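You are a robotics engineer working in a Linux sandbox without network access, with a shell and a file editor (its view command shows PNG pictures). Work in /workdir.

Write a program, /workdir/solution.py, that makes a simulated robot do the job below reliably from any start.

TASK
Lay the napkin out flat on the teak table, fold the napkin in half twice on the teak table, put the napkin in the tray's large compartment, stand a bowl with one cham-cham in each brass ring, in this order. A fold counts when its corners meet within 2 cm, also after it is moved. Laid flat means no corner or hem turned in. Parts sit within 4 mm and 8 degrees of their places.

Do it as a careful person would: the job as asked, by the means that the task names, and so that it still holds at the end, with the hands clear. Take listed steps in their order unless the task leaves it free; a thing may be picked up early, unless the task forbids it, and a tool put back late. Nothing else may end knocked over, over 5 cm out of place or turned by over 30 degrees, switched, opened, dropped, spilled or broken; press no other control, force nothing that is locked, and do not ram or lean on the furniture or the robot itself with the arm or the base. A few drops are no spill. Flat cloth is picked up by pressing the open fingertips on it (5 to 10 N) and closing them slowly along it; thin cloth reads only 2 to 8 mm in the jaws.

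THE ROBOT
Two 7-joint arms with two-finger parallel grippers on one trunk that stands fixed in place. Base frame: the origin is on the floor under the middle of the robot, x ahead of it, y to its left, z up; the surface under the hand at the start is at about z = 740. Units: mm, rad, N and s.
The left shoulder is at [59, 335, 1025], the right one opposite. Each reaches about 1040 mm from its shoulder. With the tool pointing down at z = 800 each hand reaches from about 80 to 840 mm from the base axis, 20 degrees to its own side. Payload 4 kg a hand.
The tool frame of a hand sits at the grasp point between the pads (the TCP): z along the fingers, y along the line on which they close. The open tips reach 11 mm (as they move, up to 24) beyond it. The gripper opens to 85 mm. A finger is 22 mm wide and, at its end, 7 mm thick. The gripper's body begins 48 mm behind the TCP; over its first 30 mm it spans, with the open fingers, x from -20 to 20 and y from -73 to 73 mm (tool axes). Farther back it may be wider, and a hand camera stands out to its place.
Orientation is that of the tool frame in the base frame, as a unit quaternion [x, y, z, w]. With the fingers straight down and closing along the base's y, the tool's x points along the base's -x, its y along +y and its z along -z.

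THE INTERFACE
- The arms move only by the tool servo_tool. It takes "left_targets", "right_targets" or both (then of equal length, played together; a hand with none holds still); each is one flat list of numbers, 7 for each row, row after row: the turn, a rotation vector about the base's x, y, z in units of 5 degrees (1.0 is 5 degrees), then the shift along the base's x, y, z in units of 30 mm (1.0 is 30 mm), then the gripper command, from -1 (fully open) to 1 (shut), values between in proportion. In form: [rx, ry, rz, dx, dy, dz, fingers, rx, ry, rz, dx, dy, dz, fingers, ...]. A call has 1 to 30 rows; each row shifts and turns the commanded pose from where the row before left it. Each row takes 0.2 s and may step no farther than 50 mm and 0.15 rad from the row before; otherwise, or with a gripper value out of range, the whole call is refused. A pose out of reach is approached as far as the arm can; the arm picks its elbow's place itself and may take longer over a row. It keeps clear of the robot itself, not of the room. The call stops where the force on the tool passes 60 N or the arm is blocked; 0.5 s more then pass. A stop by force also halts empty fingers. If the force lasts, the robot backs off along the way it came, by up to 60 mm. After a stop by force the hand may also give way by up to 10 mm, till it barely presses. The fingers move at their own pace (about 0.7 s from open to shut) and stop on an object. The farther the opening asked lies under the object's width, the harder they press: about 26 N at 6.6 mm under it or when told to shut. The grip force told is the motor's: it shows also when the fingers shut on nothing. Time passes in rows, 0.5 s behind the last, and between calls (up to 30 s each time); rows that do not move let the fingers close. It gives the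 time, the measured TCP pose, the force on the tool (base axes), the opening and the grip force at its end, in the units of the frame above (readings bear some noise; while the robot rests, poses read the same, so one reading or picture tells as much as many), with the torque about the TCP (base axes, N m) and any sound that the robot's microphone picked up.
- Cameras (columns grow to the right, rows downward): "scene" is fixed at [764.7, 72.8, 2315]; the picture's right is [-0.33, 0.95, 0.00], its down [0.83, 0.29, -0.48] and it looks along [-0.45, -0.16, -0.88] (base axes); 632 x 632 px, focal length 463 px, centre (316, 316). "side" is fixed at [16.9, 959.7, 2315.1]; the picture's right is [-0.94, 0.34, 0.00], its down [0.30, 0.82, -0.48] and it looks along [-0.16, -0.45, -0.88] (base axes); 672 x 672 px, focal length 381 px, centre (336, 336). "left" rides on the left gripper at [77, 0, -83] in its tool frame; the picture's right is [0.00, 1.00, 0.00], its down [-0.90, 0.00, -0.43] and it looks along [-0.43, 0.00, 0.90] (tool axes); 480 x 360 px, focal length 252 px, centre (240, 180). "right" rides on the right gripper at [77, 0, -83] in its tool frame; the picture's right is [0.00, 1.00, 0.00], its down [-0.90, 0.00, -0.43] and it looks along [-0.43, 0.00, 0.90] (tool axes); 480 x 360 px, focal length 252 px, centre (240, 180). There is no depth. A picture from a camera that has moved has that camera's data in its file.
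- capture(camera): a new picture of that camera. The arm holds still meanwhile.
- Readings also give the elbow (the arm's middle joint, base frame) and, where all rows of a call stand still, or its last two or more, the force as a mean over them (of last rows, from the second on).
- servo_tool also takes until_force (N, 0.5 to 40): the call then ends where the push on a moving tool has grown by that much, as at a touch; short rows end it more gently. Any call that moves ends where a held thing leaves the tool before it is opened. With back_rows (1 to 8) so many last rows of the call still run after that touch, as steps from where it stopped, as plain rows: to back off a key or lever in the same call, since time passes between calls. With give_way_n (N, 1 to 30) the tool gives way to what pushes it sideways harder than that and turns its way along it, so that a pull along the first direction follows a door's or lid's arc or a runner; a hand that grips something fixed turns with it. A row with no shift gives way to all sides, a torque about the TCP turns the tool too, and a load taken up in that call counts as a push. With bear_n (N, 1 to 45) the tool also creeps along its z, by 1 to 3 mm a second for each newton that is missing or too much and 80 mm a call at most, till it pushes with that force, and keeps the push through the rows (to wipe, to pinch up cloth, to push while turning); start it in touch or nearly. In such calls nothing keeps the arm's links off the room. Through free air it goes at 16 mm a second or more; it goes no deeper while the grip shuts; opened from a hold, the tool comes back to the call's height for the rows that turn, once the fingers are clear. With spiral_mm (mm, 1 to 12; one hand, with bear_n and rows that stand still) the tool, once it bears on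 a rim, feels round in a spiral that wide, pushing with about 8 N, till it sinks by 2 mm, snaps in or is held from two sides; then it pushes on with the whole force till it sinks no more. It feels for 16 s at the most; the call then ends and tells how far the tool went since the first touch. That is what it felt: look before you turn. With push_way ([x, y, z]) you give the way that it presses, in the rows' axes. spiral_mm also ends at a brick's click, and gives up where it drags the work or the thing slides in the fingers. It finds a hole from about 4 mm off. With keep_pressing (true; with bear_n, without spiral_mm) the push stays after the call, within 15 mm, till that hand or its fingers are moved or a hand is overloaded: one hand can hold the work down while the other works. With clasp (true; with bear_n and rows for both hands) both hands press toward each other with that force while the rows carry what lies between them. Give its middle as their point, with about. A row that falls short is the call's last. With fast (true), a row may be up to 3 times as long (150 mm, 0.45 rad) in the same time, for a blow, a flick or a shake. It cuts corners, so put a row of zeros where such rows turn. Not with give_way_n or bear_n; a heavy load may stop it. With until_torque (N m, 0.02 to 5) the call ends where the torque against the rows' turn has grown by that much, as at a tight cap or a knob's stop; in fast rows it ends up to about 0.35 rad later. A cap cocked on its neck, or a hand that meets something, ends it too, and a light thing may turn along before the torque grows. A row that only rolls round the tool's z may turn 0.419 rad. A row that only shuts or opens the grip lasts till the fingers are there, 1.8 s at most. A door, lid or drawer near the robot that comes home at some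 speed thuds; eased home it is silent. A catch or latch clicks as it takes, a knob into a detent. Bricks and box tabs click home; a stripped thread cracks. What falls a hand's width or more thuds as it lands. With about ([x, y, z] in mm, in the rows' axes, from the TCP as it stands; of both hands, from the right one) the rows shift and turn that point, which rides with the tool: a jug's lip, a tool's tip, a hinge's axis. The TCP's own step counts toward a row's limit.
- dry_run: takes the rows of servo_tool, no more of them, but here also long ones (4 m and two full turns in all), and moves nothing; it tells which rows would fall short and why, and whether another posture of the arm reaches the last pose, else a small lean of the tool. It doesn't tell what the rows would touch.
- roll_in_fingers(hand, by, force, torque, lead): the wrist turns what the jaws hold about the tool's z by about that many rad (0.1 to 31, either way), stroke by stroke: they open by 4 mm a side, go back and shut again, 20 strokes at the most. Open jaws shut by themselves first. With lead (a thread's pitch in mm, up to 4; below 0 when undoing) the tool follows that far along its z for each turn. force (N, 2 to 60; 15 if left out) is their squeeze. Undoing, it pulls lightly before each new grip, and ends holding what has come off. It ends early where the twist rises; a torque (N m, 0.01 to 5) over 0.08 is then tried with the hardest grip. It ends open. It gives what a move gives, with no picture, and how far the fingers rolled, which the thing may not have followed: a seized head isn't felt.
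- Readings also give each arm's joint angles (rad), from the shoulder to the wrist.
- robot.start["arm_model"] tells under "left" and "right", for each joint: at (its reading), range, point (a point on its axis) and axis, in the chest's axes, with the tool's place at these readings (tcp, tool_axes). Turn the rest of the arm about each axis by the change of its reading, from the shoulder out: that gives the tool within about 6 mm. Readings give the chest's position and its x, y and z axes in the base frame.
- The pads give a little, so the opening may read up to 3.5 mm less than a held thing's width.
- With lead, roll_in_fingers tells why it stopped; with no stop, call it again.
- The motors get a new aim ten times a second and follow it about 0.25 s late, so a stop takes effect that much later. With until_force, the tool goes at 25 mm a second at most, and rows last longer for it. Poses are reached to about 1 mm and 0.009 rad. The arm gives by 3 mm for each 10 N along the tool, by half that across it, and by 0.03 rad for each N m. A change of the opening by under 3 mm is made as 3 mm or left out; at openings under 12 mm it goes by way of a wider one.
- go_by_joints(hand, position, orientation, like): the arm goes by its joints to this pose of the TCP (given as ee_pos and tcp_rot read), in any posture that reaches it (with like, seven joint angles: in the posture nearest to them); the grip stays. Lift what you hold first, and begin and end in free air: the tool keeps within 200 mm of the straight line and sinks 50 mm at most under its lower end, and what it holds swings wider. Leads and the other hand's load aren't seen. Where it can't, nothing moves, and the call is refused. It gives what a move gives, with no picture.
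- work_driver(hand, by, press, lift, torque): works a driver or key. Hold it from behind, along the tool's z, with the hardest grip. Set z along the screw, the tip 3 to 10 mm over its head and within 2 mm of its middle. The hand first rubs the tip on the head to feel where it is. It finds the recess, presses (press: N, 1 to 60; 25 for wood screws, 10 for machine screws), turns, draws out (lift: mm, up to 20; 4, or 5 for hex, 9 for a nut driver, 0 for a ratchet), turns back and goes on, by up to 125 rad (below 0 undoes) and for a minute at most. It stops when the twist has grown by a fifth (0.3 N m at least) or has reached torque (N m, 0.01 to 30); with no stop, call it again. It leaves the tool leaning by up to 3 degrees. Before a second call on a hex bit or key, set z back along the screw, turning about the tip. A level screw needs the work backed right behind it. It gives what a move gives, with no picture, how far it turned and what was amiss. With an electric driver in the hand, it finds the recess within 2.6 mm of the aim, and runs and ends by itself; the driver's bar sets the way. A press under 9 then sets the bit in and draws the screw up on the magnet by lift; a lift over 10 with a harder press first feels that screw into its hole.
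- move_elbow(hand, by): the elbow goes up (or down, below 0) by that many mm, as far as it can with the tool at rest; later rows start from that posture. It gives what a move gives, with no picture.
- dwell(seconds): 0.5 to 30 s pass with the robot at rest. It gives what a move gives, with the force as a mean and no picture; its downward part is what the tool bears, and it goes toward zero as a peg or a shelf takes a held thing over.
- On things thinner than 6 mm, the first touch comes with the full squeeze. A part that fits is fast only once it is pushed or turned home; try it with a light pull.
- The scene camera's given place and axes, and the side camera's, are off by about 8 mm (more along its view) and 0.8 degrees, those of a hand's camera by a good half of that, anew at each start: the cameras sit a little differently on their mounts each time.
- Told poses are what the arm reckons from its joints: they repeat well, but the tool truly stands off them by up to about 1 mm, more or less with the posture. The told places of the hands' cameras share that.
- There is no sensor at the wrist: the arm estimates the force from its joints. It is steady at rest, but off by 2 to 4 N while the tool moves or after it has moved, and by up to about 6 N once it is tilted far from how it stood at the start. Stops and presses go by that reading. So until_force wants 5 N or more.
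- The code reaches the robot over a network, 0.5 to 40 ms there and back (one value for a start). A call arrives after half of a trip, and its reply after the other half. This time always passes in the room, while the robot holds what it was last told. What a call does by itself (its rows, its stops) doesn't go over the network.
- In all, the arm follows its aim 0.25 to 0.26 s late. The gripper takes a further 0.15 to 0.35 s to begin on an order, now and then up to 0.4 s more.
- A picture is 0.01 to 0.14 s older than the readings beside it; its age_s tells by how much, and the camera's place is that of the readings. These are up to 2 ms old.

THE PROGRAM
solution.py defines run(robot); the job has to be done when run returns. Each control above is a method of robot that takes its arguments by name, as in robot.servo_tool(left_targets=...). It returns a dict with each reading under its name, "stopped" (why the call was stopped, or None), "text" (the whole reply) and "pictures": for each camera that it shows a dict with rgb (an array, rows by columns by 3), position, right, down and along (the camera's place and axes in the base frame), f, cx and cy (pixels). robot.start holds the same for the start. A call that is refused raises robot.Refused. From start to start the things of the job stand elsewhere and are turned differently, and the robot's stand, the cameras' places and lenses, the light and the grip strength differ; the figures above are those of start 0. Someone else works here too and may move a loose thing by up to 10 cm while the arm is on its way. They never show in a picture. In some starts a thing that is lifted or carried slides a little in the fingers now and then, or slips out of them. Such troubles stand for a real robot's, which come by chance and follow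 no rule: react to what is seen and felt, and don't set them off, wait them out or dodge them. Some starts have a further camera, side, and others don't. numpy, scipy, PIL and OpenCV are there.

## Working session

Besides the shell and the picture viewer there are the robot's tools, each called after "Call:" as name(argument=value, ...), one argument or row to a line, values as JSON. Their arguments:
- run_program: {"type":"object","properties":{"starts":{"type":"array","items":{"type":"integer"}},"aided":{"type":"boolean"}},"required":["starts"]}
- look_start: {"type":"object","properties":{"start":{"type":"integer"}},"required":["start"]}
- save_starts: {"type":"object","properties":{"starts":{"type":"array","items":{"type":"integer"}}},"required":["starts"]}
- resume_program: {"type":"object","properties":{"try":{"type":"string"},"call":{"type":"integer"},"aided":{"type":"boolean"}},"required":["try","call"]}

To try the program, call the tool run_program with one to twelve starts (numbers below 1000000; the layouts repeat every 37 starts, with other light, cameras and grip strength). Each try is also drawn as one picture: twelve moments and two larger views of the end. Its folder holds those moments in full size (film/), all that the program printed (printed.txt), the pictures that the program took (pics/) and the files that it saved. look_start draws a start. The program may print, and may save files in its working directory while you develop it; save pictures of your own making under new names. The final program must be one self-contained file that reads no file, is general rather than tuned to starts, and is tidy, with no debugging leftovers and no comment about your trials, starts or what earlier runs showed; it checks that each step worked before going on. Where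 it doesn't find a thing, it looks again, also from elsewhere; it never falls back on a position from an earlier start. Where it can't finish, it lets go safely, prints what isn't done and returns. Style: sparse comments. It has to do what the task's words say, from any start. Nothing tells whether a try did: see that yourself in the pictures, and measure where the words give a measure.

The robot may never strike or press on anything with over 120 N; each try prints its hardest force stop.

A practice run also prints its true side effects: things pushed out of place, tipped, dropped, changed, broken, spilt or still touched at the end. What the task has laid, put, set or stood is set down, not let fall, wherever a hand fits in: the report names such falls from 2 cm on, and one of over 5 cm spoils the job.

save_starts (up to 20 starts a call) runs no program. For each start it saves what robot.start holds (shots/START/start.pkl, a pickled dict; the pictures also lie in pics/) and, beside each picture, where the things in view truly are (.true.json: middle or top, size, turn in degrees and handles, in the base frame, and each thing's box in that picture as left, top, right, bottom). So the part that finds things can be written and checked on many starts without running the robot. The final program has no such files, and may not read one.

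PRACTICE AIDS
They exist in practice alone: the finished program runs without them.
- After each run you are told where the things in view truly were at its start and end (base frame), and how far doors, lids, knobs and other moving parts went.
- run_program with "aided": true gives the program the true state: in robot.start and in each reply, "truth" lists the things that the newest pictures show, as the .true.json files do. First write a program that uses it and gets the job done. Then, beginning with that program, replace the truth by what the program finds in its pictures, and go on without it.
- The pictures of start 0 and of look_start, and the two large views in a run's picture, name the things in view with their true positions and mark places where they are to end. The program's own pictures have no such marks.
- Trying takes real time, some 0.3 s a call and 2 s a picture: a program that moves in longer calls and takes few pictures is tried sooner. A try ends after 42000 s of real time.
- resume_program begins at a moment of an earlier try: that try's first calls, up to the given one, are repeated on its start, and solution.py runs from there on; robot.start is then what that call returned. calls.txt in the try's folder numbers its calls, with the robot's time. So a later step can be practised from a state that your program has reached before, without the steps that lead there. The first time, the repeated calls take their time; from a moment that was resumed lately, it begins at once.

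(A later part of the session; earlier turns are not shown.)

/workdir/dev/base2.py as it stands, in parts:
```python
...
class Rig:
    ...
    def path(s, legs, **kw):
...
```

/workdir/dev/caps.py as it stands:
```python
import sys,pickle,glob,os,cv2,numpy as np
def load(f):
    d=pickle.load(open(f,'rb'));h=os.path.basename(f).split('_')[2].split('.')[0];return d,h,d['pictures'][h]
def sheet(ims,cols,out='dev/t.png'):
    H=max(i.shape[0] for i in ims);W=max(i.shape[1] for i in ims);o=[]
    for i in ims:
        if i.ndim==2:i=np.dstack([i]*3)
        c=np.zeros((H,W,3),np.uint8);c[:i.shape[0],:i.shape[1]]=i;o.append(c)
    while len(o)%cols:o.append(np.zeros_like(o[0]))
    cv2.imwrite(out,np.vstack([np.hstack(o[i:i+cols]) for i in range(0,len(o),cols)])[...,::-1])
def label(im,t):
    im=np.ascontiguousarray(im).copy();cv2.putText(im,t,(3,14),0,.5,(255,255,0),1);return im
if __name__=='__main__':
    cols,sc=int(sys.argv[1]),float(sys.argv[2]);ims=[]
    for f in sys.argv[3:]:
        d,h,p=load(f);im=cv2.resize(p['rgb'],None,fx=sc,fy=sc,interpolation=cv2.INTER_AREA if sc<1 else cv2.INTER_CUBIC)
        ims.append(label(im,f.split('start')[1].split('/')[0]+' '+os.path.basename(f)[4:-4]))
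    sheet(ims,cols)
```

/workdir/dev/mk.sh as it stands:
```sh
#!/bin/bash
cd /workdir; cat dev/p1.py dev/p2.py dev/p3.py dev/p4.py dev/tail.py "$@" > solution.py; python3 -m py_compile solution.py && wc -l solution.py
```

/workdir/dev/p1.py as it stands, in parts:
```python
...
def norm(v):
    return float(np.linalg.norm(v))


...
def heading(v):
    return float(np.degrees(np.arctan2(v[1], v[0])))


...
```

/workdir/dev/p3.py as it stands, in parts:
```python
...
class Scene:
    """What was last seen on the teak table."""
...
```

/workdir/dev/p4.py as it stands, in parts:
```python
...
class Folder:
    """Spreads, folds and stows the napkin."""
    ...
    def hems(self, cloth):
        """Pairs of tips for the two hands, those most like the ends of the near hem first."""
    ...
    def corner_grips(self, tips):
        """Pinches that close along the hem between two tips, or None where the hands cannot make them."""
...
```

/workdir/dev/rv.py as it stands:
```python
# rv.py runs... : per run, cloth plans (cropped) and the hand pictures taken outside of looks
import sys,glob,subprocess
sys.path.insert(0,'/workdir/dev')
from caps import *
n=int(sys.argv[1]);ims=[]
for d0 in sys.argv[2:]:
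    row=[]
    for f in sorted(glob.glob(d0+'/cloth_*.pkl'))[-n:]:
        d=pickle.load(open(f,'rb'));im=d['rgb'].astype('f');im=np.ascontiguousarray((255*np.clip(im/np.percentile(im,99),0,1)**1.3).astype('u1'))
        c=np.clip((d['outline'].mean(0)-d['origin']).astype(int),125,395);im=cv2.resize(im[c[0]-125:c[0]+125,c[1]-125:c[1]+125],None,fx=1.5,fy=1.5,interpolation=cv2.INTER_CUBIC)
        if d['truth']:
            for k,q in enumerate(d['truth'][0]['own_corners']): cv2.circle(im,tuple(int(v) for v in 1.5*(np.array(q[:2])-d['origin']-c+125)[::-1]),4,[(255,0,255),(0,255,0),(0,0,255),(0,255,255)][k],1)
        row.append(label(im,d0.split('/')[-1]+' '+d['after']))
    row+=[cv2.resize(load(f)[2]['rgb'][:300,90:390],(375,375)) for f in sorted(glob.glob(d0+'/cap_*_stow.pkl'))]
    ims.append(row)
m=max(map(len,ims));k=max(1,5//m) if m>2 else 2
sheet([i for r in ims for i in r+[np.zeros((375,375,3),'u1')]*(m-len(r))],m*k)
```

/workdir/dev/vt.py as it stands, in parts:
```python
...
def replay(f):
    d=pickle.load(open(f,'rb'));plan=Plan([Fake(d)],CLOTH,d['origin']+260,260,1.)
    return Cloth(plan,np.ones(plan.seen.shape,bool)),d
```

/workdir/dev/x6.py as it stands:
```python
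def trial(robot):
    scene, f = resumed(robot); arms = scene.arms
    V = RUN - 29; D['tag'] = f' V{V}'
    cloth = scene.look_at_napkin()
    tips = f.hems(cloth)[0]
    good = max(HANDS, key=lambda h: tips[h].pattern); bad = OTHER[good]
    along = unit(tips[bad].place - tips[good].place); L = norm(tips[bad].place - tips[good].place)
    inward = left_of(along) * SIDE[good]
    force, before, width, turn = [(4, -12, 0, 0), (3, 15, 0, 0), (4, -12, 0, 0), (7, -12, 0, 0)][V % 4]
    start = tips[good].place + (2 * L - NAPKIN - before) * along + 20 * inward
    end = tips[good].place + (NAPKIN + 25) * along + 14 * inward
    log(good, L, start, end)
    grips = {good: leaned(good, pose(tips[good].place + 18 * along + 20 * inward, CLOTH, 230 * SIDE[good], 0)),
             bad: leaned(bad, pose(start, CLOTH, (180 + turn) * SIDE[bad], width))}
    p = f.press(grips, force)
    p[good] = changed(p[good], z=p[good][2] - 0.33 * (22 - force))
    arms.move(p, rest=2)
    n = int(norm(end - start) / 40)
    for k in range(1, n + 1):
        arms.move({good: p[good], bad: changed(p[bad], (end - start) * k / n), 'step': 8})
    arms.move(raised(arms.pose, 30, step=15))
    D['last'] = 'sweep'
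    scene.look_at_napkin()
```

View /workdir/dev/t.png

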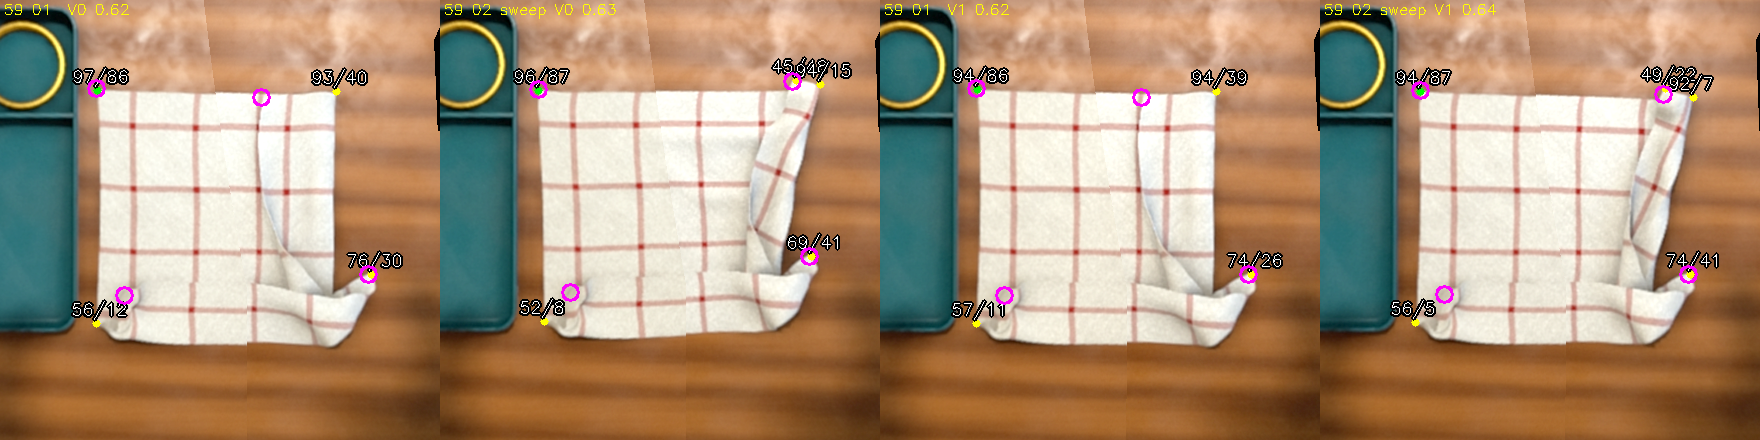

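```bash
cd /workdir; ls runs | tail -3; python3 - <<'EOF'
s=open('dev/x6.py').read()
s=s.replace("[(4, -12, 0, 0), (3, 15, 0, 0), (6, -12, 0, 0), (4, -12, 20, 90)][V % 4]","[(4, -12, 0, 0), (3, 15, 0, 0), (4, -12, 0, 0), (7, -12, 0, 0)][V % 4]")
s=s.replace("CLOTH + (1.5 if before < 0 else 0)","CLOTH")
s=s.replace("p[good][2] - 0.33 * (16 - force)","p[good][2] - 0.33 * (22 - force)")
open('dev/x6.py','w').write(s)
EOF
dev/mk.sh dev/states.py dev/x6.py
```

```text
028_start77
029_start59
030_start59
1276 solution.py
```

Call:
resume_program(
  try="021_start59",
  call=38,
  aided=true,
)

```text
start 59: the program ran to its end; ended at 90 s after 15 calls; force stops 0; side effects: none; picture: runs/031_start59/film.png
truly, at the start (base frame, mm): napkin middle [686.0, -104.0, 767.0], its own corners [[774.0, -157.0, 741.0], [722.0, -62.0, 740.0], [677.0, -6.0, 741.0], [586.0, -186.0, 748.0]], 24% lying open; teak table top [733.0, -142.0, 740.0], turned 90.0 degrees; tray's large compartment top [684.0, -450.0, 744.0], turned 90.0 degrees; steel katori bowl middle [515.0, 267.0, 754.0], turned -65.0 degrees; coconut cham-cham middle [675.0, 169.0, 755.0], turned -162.0 degrees; steel katori bowl middle [504.0, 80.0, 754.0], turned 83.0 degrees; coconut cham-cham middle [692.0, 117.0, 755.0], turned -162.0 degrees; sweets plate middle [684.0, 143.0, 748.0], turned 108.0 degrees
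truly, at the end (base frame, mm): napkin middle [686.0, -171.0, 744.0], its own corners [[552.0, -321.0, 741.0], [543.0, -40.0, 753.0], [712.0, -51.0, 741.0], [755.0, -289.0, 741.0]], 64% lying open; teak table top [733.0, -142.0, 740.0], turned 90.0 degrees; tray's large compartment top [684.0, -450.0, 744.0], turned 90.0 degrees; steel katori bowl middle [515.0, 267.0, 754.0], turned -65.0 degrees; coconut cham-cham middle [675.0, 169.0, 755.0], turned -162.0 degrees; steel katori bowl middle [504.0, 80.0, 754.0], turned 83.0 degrees; coconut cham-cham middle [692.0, 117.0, 755.0], turned -162.0 degrees; teal tray middle [633.0, -450.0, 749.0], turned -90.0 degrees; sweets plate middle [684.0, 143.0, 748.0], turned 108.0 degrees
```

Call:
resume_program(
  try="021_start59",
  call=38,
  aided=true,
)

```text
start 59: the program ran to its end; ended at 91 s after 15 calls; force stops 0; side effects: none; picture: runs/032_start59/film.png
truly, at the start (base frame, mm): napkin middle [686.0, -104.0, 767.0], its own corners [[774.0, -157.0, 741.0], [722.0, -62.0, 740.0], [677.0, -6.0, 741.0], [586.0, -186.0, 748.0]], 24% lying open; teak table top [733.0, -142.0, 740.0], turned 90.0 degrees; tray's large compartment top [684.0, -450.0, 744.0], turned 90.0 degrees; steel katori bowl middle [515.0, 267.0, 754.0], turned -65.0 degrees; coconut cham-cham middle [675.0, 169.0, 755.0], turned -162.0 degrees; steel katori bowl middle [504.0, 80.0, 754.0], turned 83.0 degrees; coconut cham-cham middle [692.0, 117.0, 755.0], turned -162.0 degrees; sweets plate middle [684.0, 143.0, 748.0], turned 108.0 degrees
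truly, at the end (base frame, mm): napkin middle [685.0, -170.0, 744.0], its own corners [[552.0, -325.0, 741.0], [546.0, -38.0, 755.0], [705.0, -52.0, 741.0], [755.0, -287.0, 741.0]], 65% lying open; teak table top [733.0, -142.0, 740.0], turned 90.0 degrees; tray's large compartment top [684.0, -450.0, 744.0], turned 90.0 degrees; steel katori bowl middle [515.0, 267.0, 754.0], turned -65.0 degrees; coconut cham-cham middle [675.0, 169.0, 755.0], turned -162.0 degrees; steel katori bowl middle [504.0, 80.0, 754.0], turned 83.0 degrees; coconut cham-cham middle [692.0, 117.0, 755.0], turned -162.0 degrees; teal tray middle [633.0, -450.0, 749.0], turned -90.0 degrees; sweets plate middle [684.0, 143.0, 748.0], turned 108.0 degrees
```

```bash
cd /workdir; for r in runs/031* runs/032*; do cut -c1-140 $r/log.txt | grep -E "^#(6|7|8|9|10) |TRUE"; done; python3 dev/cl.py 4 440 runs/031*/cloth_02* runs/032*/cloth_02*
```

```text
= TRUE [[551, -325, 741], [560, -160, 742], [737, -53, 741], [758, -297, 741]] 0.62 771.0 meet [165, 207, 245, 209, 330, 241]
#6 servo 77.4 l [ 571.8 -145.4  765.5] F[0.1 0.1 2.6] w0.0/28.2 r [ 570.7 -306.9  765.4] F[ 0.  -0.6  1.4] w0.0/25.5  
#7 servo 78.5 l [ 571.6 -145.3  765.5] F[ 0.6 -0.2  2.6] w0.0/28.1 r [ 571.5 -306.8  765. ] F[-2.8 -0.8 11.6] w0.0/25.8  
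#8 servo 80.4 l [570.1 -93.6 765.5] F[ 0.3 -1.4  1.1] w0.0/28.1 r [ 571.6 -306.7  765. ] F[-2.8 -0.9 11.6] w0.0/25.6  
#9 servo 82.4 l [568.5 -42.2 765.3] F[-1.1 -1.3  2.1] w0.0/27.9 r [ 571.7 -306.6  765. ] F[-2.4 -0.7 11.1] w0.0/25.5  
#10 servo 84.3 l [567.6   9.8 764.7] F[ 0.1  0.3 -0.8] w0.0/28.0 r [ 571.7 -306.6  765. ] F[-2.6 -0.7 11.6] w0.0/26.0  
= TRUE [[552, -321, 741], [543, -40, 753], [712, -51, 741], [755, -289, 741]] 0.64 774.0 meet [281, 170, 242, 206, 314, 327]
= TRUE [[551, -325, 741], [560, -160, 742], [737, -53, 741], [758, -297, 741]] 0.62 771.0 meet [165, 207, 245, 209, 330, 241]
#6 servo 77.4 l [ 572.2 -145.7  765.5] F[-0.4  1.2  3.5] w0.0/28.4 r [ 570.8 -306.5  765.2] F[-0.5 -0.4  2.8] w0.0/25.6  
#7 servo 78.5 l [ 572.  -145.6  765.4] F[0.8 0.6 4.1] w0.0/27.4 r [ 571.6 -306.3  765.1] F[-3.2 -0.6 13.7] w0.0/26.3  
#8 servo 80.5 l [570.4 -95.4 765.4] F[-0.2 -2.3  3.1] w0.0/28.4 r [ 571.6 -306.3  765.1] F[-3.2 -0.6 13.9] w0.0/25.8  
#9 servo 82.4 l [568.7 -44.4 765.3] F[-0.4 -2.2  3.7] w0.0/28.1 r [ 571.8 -306.1  765.1] F[-3.  -0.4 13.8] w0.0/25.2  
#10 servo 84.3 l [567.4   9.2 763.6] F[-0.5 -2.   1.5] w0.0/28.3 r [ 571.9 -306.1  765.1] F[-2.8 -0.3 13.6] w0.0/25.2  
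= TRUE [[552, -325, 741], [546, -38, 755], [705, -52, 741], [755, -287, 741]] 0.65 775.0 meet [287, 160, 240, 207, 313, 325]
```

View /workdir/dev/t.png

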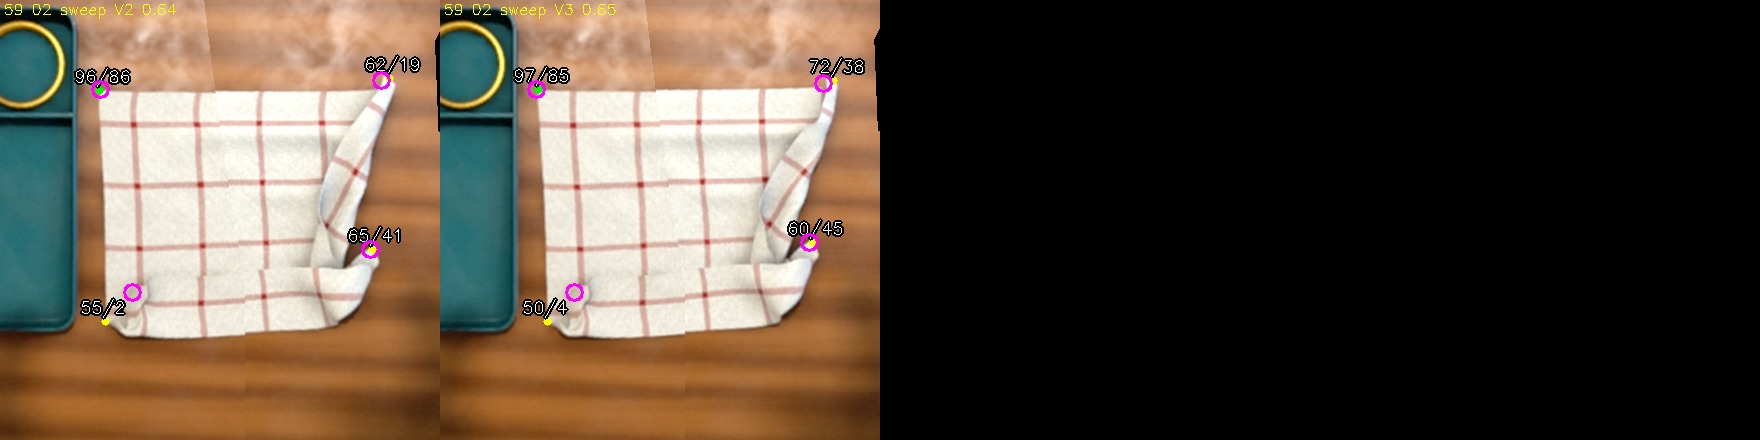

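```bash
cd /workdir
python3 - <<'EOF'
import glob,pickle,numpy as np,json
np.set_printoptions(precision=0,suppress=True,linewidth=200)
for r in sorted(glob.glob('runs/02[1-8]*')):
    prev=None
    for f in sorted(glob.glob(r+'/cloth_*.pkl')):
        d=pickle.load(open(f,'rb'))
        if not d['truth']: continue
        q=np.array(d['truth'][0]['own_corners'])
        if d['after'].startswith('fold_second') and prev is not None:
            # order: layer pairs by side before the fold
            o=np.argsort(prev[:,1]); R,L=o[:2],o[2:]
            c=q[:,:2].mean(0)
            print(r[5:],d['after'],'before dx,dy R',prev[R[0],:2]-prev[R[1],:2],'L',prev[L[0],:2]-prev[L[1],:2],'| after R',*(q[R]-[*c,740]),'L',*(q[L]-[*c,740]),d['truth'][0]['lies_open'])
        prev=q
T=[]
for s in range(37):
    t=json.load(open(glob.glob(f'shots/{s}/pics/*scene.true.json')[0]))
    t=t if isinstance(t,list) else t['things'] if 'things' in t else t
    for x in t:
        if x['name']=='teak table': T.append((s,*(x.get('top') or x.get('centre'))[:2]))
print([tuple(int(v) for v in t) for t in T])
EOF
python3 dev/rv.py 2 runs/02[2-8]*
```

```text
021_start41 fold_second before dx,dy R [-4. -2.] L [-6. -1.] | after R [-2. -1.  1.] [-1. -8.  1.] L [-5.  7.  1.] [7. 2. 1.] 0.27
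021_start54 fold_second before dx,dy R [-6. -2.] L [ 3. -7.] | after R [-18.  30.   1.] [-19.   4.   1.] L [ 24. -30.   1.] [14. -4.  1.] 0.29
021_start77 fold_second before dx,dy R [ 4. -2.] L [ 3. -9.] | after R [42.  2.  1.] [ -77. -105.    1.] L [28.  4. 14.] [  6. 100.   1.] 0.27
021_start87 fold_second before dx,dy R [ 5. -8.] L [  1. -11.] | after R [ 28. -34.   1.] [-52. -99.   1.] L [27.  5.  3.] [ -4. 127.   7.] 0.24
025_start77 fold_second V0 before dx,dy R [ 4. -2.] L [ 3. -9.] | after R [ 9. -5.  1.] [ -5. -14.  11.] L [20. -5.  6.] [-23.  23.   1.] 0.28
026_start77 fold_second V1 before dx,dy R [ 4. -2.] L [ 3. -9.] | after R [ 32. -14.   4.] [-24.   4.  11.] L [ 44. -12.  11.] [-51.  24.   1.] 0.31
027_start77 fold_second V2 before dx,dy R [ 4. -2.] L [ 3. -9.] | after R [ 4. -9.  1.] [-0. -5.  1.] L [2. 3. 9.] [-6. 10.  1.] 0.25
028_start77 fold_second V3 before dx,dy R [ 4. -2.] L [ 3. -9.] | after R [ 16. -26.   1.] [-16.  16.   1.] L [ 46. -12.   9.] [-46.  22.   1.] 0.31
[(0, 633, -42), (1, 683, 8), (2, 583, -142), (3, 483, 8), (4, 583, -42), (6, 633, -142), (7, 483, 8), (8, 583, -92), (9, 483, 58), (10, 533, -42), (11, 683, -92), (12, 583, -92), (13, 683, 308), (14, 633, -42), (15, 583, -42), (16, 683, 8), (17, 683, 8), (18, 633, -92), (19, 633, -92), (20, 483, -92), (21, 533, -242), (22, 733, -142), (23, 683, 208), (24, 533, 58), (25, 483, -42), (26, 483, 8), (27, 533, -242), (28, 683, 8), (29, 683, 8), (30, 683, -92), (31, 633, -42), (32, 583, -42), (33, 483, 58), (34, 533, 8), (35, 683, 8), (36, 533, 58)]
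```

View /workdir/dev/t.png

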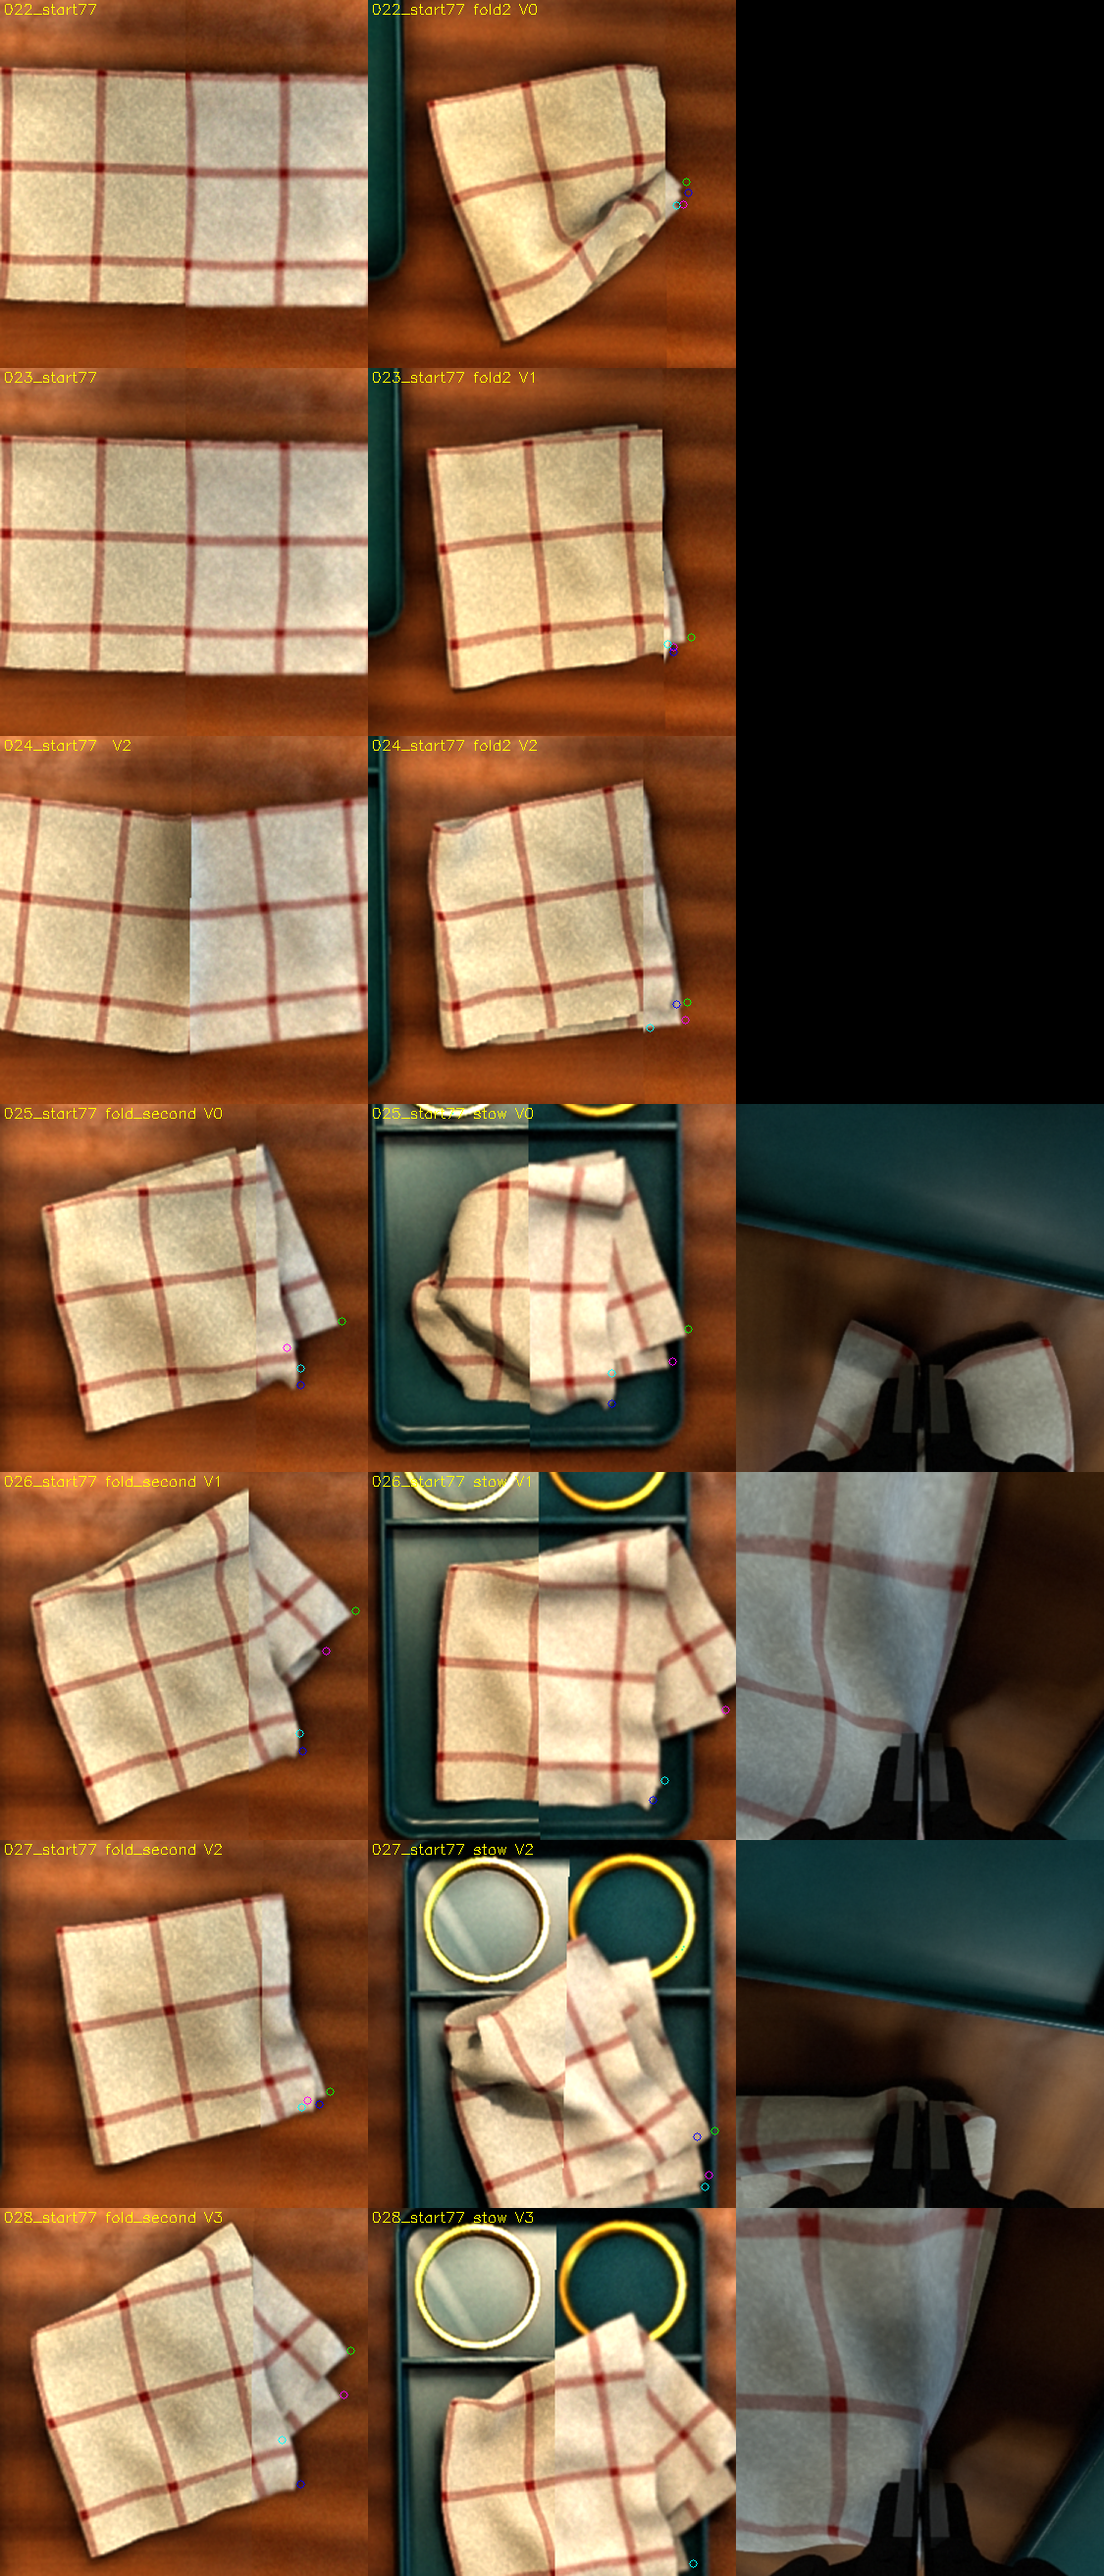

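```bash
cd /workdir && python3 - <<'EOF'
import glob,pickle,numpy as np
for r in sorted(glob.glob('runs/01[6-9]*')+glob.glob('runs/02[01]*')):
    seen={}
    for f in sorted(glob.glob(r+'/cap_*.pkl')):
        d=pickle.load(open(f,'rb'))
        for t in d.get('truth',[]):
            if t['name'] in('steel katori bowl','teal tray','sweets plate','coconut cham-cham'):
                c=np.array(t['centre'][:2]);L=seen.setdefault(t['name'],[])
                if all(np.linalg.norm(c-x[0])>12 for x in L): L.append((c,f.split('cap_')[1][:-4],d['time']))
    for n,L in seen.items():
        k=2 if n[0] in 'sc' and 'plate' not in n else 1
        if len(L)>k and r[5:8] not in('016','018'): print(r[5:],n,[(x[0].astype(int).tolist(),x[1],x[2]) for x in L])
EOF
cat > dev/off.py <<'EOF'
import sys;sys.path.insert(0,'/workdir/dev')
from vt import *
for p in ('p2','p3','p4'): exec(open(f'/workdir/dev/{p}.py').read())
def folder(run):
    d=pickle.load(open(sorted(glob.glob(run+'/state_*.pkl'))[0],'rb'));sc=Scene(None)
    for k in ('table','tray','plate','bowls','napkin'): setattr(sc,k,d[k])
    return Folder(sc,None)
EOF
python3 - <<'EOF'
exec(open('/workdir/dev/off.py').read())
for s,k in ((38,2),(64,2),(42,5),(45,2)):
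    f=folder(f'runs/021_start{s}');c,d=replay(f'runs/021_start{s}/cloth_0{k}.pkl');tips=f.hems(c)[0]
    print(s,[(h,t.place,round(heading(t.inward)),round(t.angle)) for h,t in tips.items()],f.corner_grips(tips))
EOF
grep -E "pinch \{|stretch" -A3 runs/021_start45/log.txt | cut -c1-190 | head -24
```

```text
019_start44 steel katori bowl [([255, 422], '000_left_survey', 3.6), ([242, 170], '000_left_survey', 3.6), ([350, 390], '009_left_move_bowl', 33.4)]
019_start7 steel katori bowl [([255, 422], '000_left_survey', 8.4), ([242, 170], '000_left_survey', 8.4), ([354, 391], '009_left_move_bowl', 31.8)]
38 [('left', array([520.8, 107.7]), -109, 106), ('right', array([ 454.8, -153.2]), 31, 95)] None
64 [('left', array([409.7, -95.4]), -93, 84), ('right', array([ 404.7, -351.7]), 87, 97)] None
42 [('left', array([717. ,  68.5]), -121, 117), ('right', array([ 713.2, -215.5]), 132, 97)] None
45 [('left', array([472.9,  43.2]), -80, 80), ('right', array([ 363.1, -223.2]), 26, 83)] {'left': array([466.4,   9.8, 741.4, 144.7,   0. ,   0. ,  46. ]), 'right': array([ 386.5, -198.5,  741.4, -199.1,    0. ,    0. ,   46. ])}
 > pinch {'left': array([466.4,   9.8, 741.4, 144.7,   0. ,   0. ,  46. ]), 'right': array([ 386.5, -198.4,  741.4, -198.9,    0. ,    0. ,   46. ])}
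  #15 servo 27.6 l [466.8   8.4 861.6] F[-1.8 -0.3  0.3] w45.2/0.0 r [ 385.5 -198.4  862.5] F[0.  0.4 0.9] w46.0/0.1  
  #16 servo 28.9 l [466.6   8.2 788.7] F[ 0.  -2.1  0.3] w45.2/0.1 r [ 385.3 -198.2  789.3] F[-0.2 -0.8  1. ] w46.0/0.1  
  #17 servo 30.4 l [466.5   8.2 763.3] F[-1.1 -1.   4.7] w45.5/0.3 r [ 386.2 -198.2  762.8] F[-1.   0.   6.4] w46.0/0.3  
--
 > stretch [ 303. -117.] 330.0
  #21 servo 38.5 l [ 302.7  -31.4 1095.5] F[-1.7 -3.  -2.9] w2.9/9.9 r [ 302.8 -204.1 1095.2] F[-0.9  2.1  0. ] w2.3/4.6  
  #22 servo 39.4 l [ 302.6  -27.  1095.5] F[-2.4 -2.5 -1.7] w2.9/9.0 r [ 302.5 -208.  1095.2] F[-0.9  1.4 -0.5] w2.3/4.7  
  #23 servo 40.1 l [ 302.8  -23.1 1095.7] F[-1.9 -2.3 -2.1] w2.9/9.3 r [ 302.4 -211.8 1095.1] F[-0.6  0.5 -0.1] w2.3/4.4  
--
 > pinch {'left': array([423.3, -20.3, 741.4, 187. ,   0. ,   0. ,  46. ]), 'right': array([ 437.1, -222. ,  741.4, -173.6,    0. ,    0. ,   46. ])}
  #39 servo 73.4 l [422.5 -21.9 862.4] F[-1.5 -0.8 -0.7] w46.3/0.0 r [ 438.  -222.6  862.4] F[-0.5  0.   0.7] w46.0/0.1  
  #40 servo 74.8 l [423.  -21.5 789.1] F[-2.3 -2.5  0.4] w46.3/0.0 r [ 437.2 -222.9  789.1] F[-1.  -0.7  0.6] w46.0/0.2  
  #41 servo 76.3 l [422.8 -22.2 762.7] F[-3.1 -1.9  3.8] w46.8/0.2 r [ 438.  -222.5  763.1] F[ 0.  -0.1  5.2] w46.3/0.7  
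--
 > stretch [ 303. -117.] 330.0
  #45 servo 83.6 l [ 302.   -42.9 1095.6] F[-1.3 -1.8 -1.8] w2.1/26.1 r [ 302.9 -193.9 1096.1] F[-0.1  0.5  0.2] w2.1/26.9  
  #46 servo 84.3 l [ 302.4  -38.8 1095.6] F[-1.7 -2.2 -1.1] w2.1/26.8 r [ 302.6 -198.  1095.8] F[-0.2  1.5 -0.5] w2.1/26.8  
  #47 servo 85.0 l [ 302.6  -34.8 1095.2] F[-1.6 -3.2 -2.3] w2.1/26.9 r [ 302.2 -201.6 1095.9] F[1.3 2.2 0.5] w2.1/27.0  
```

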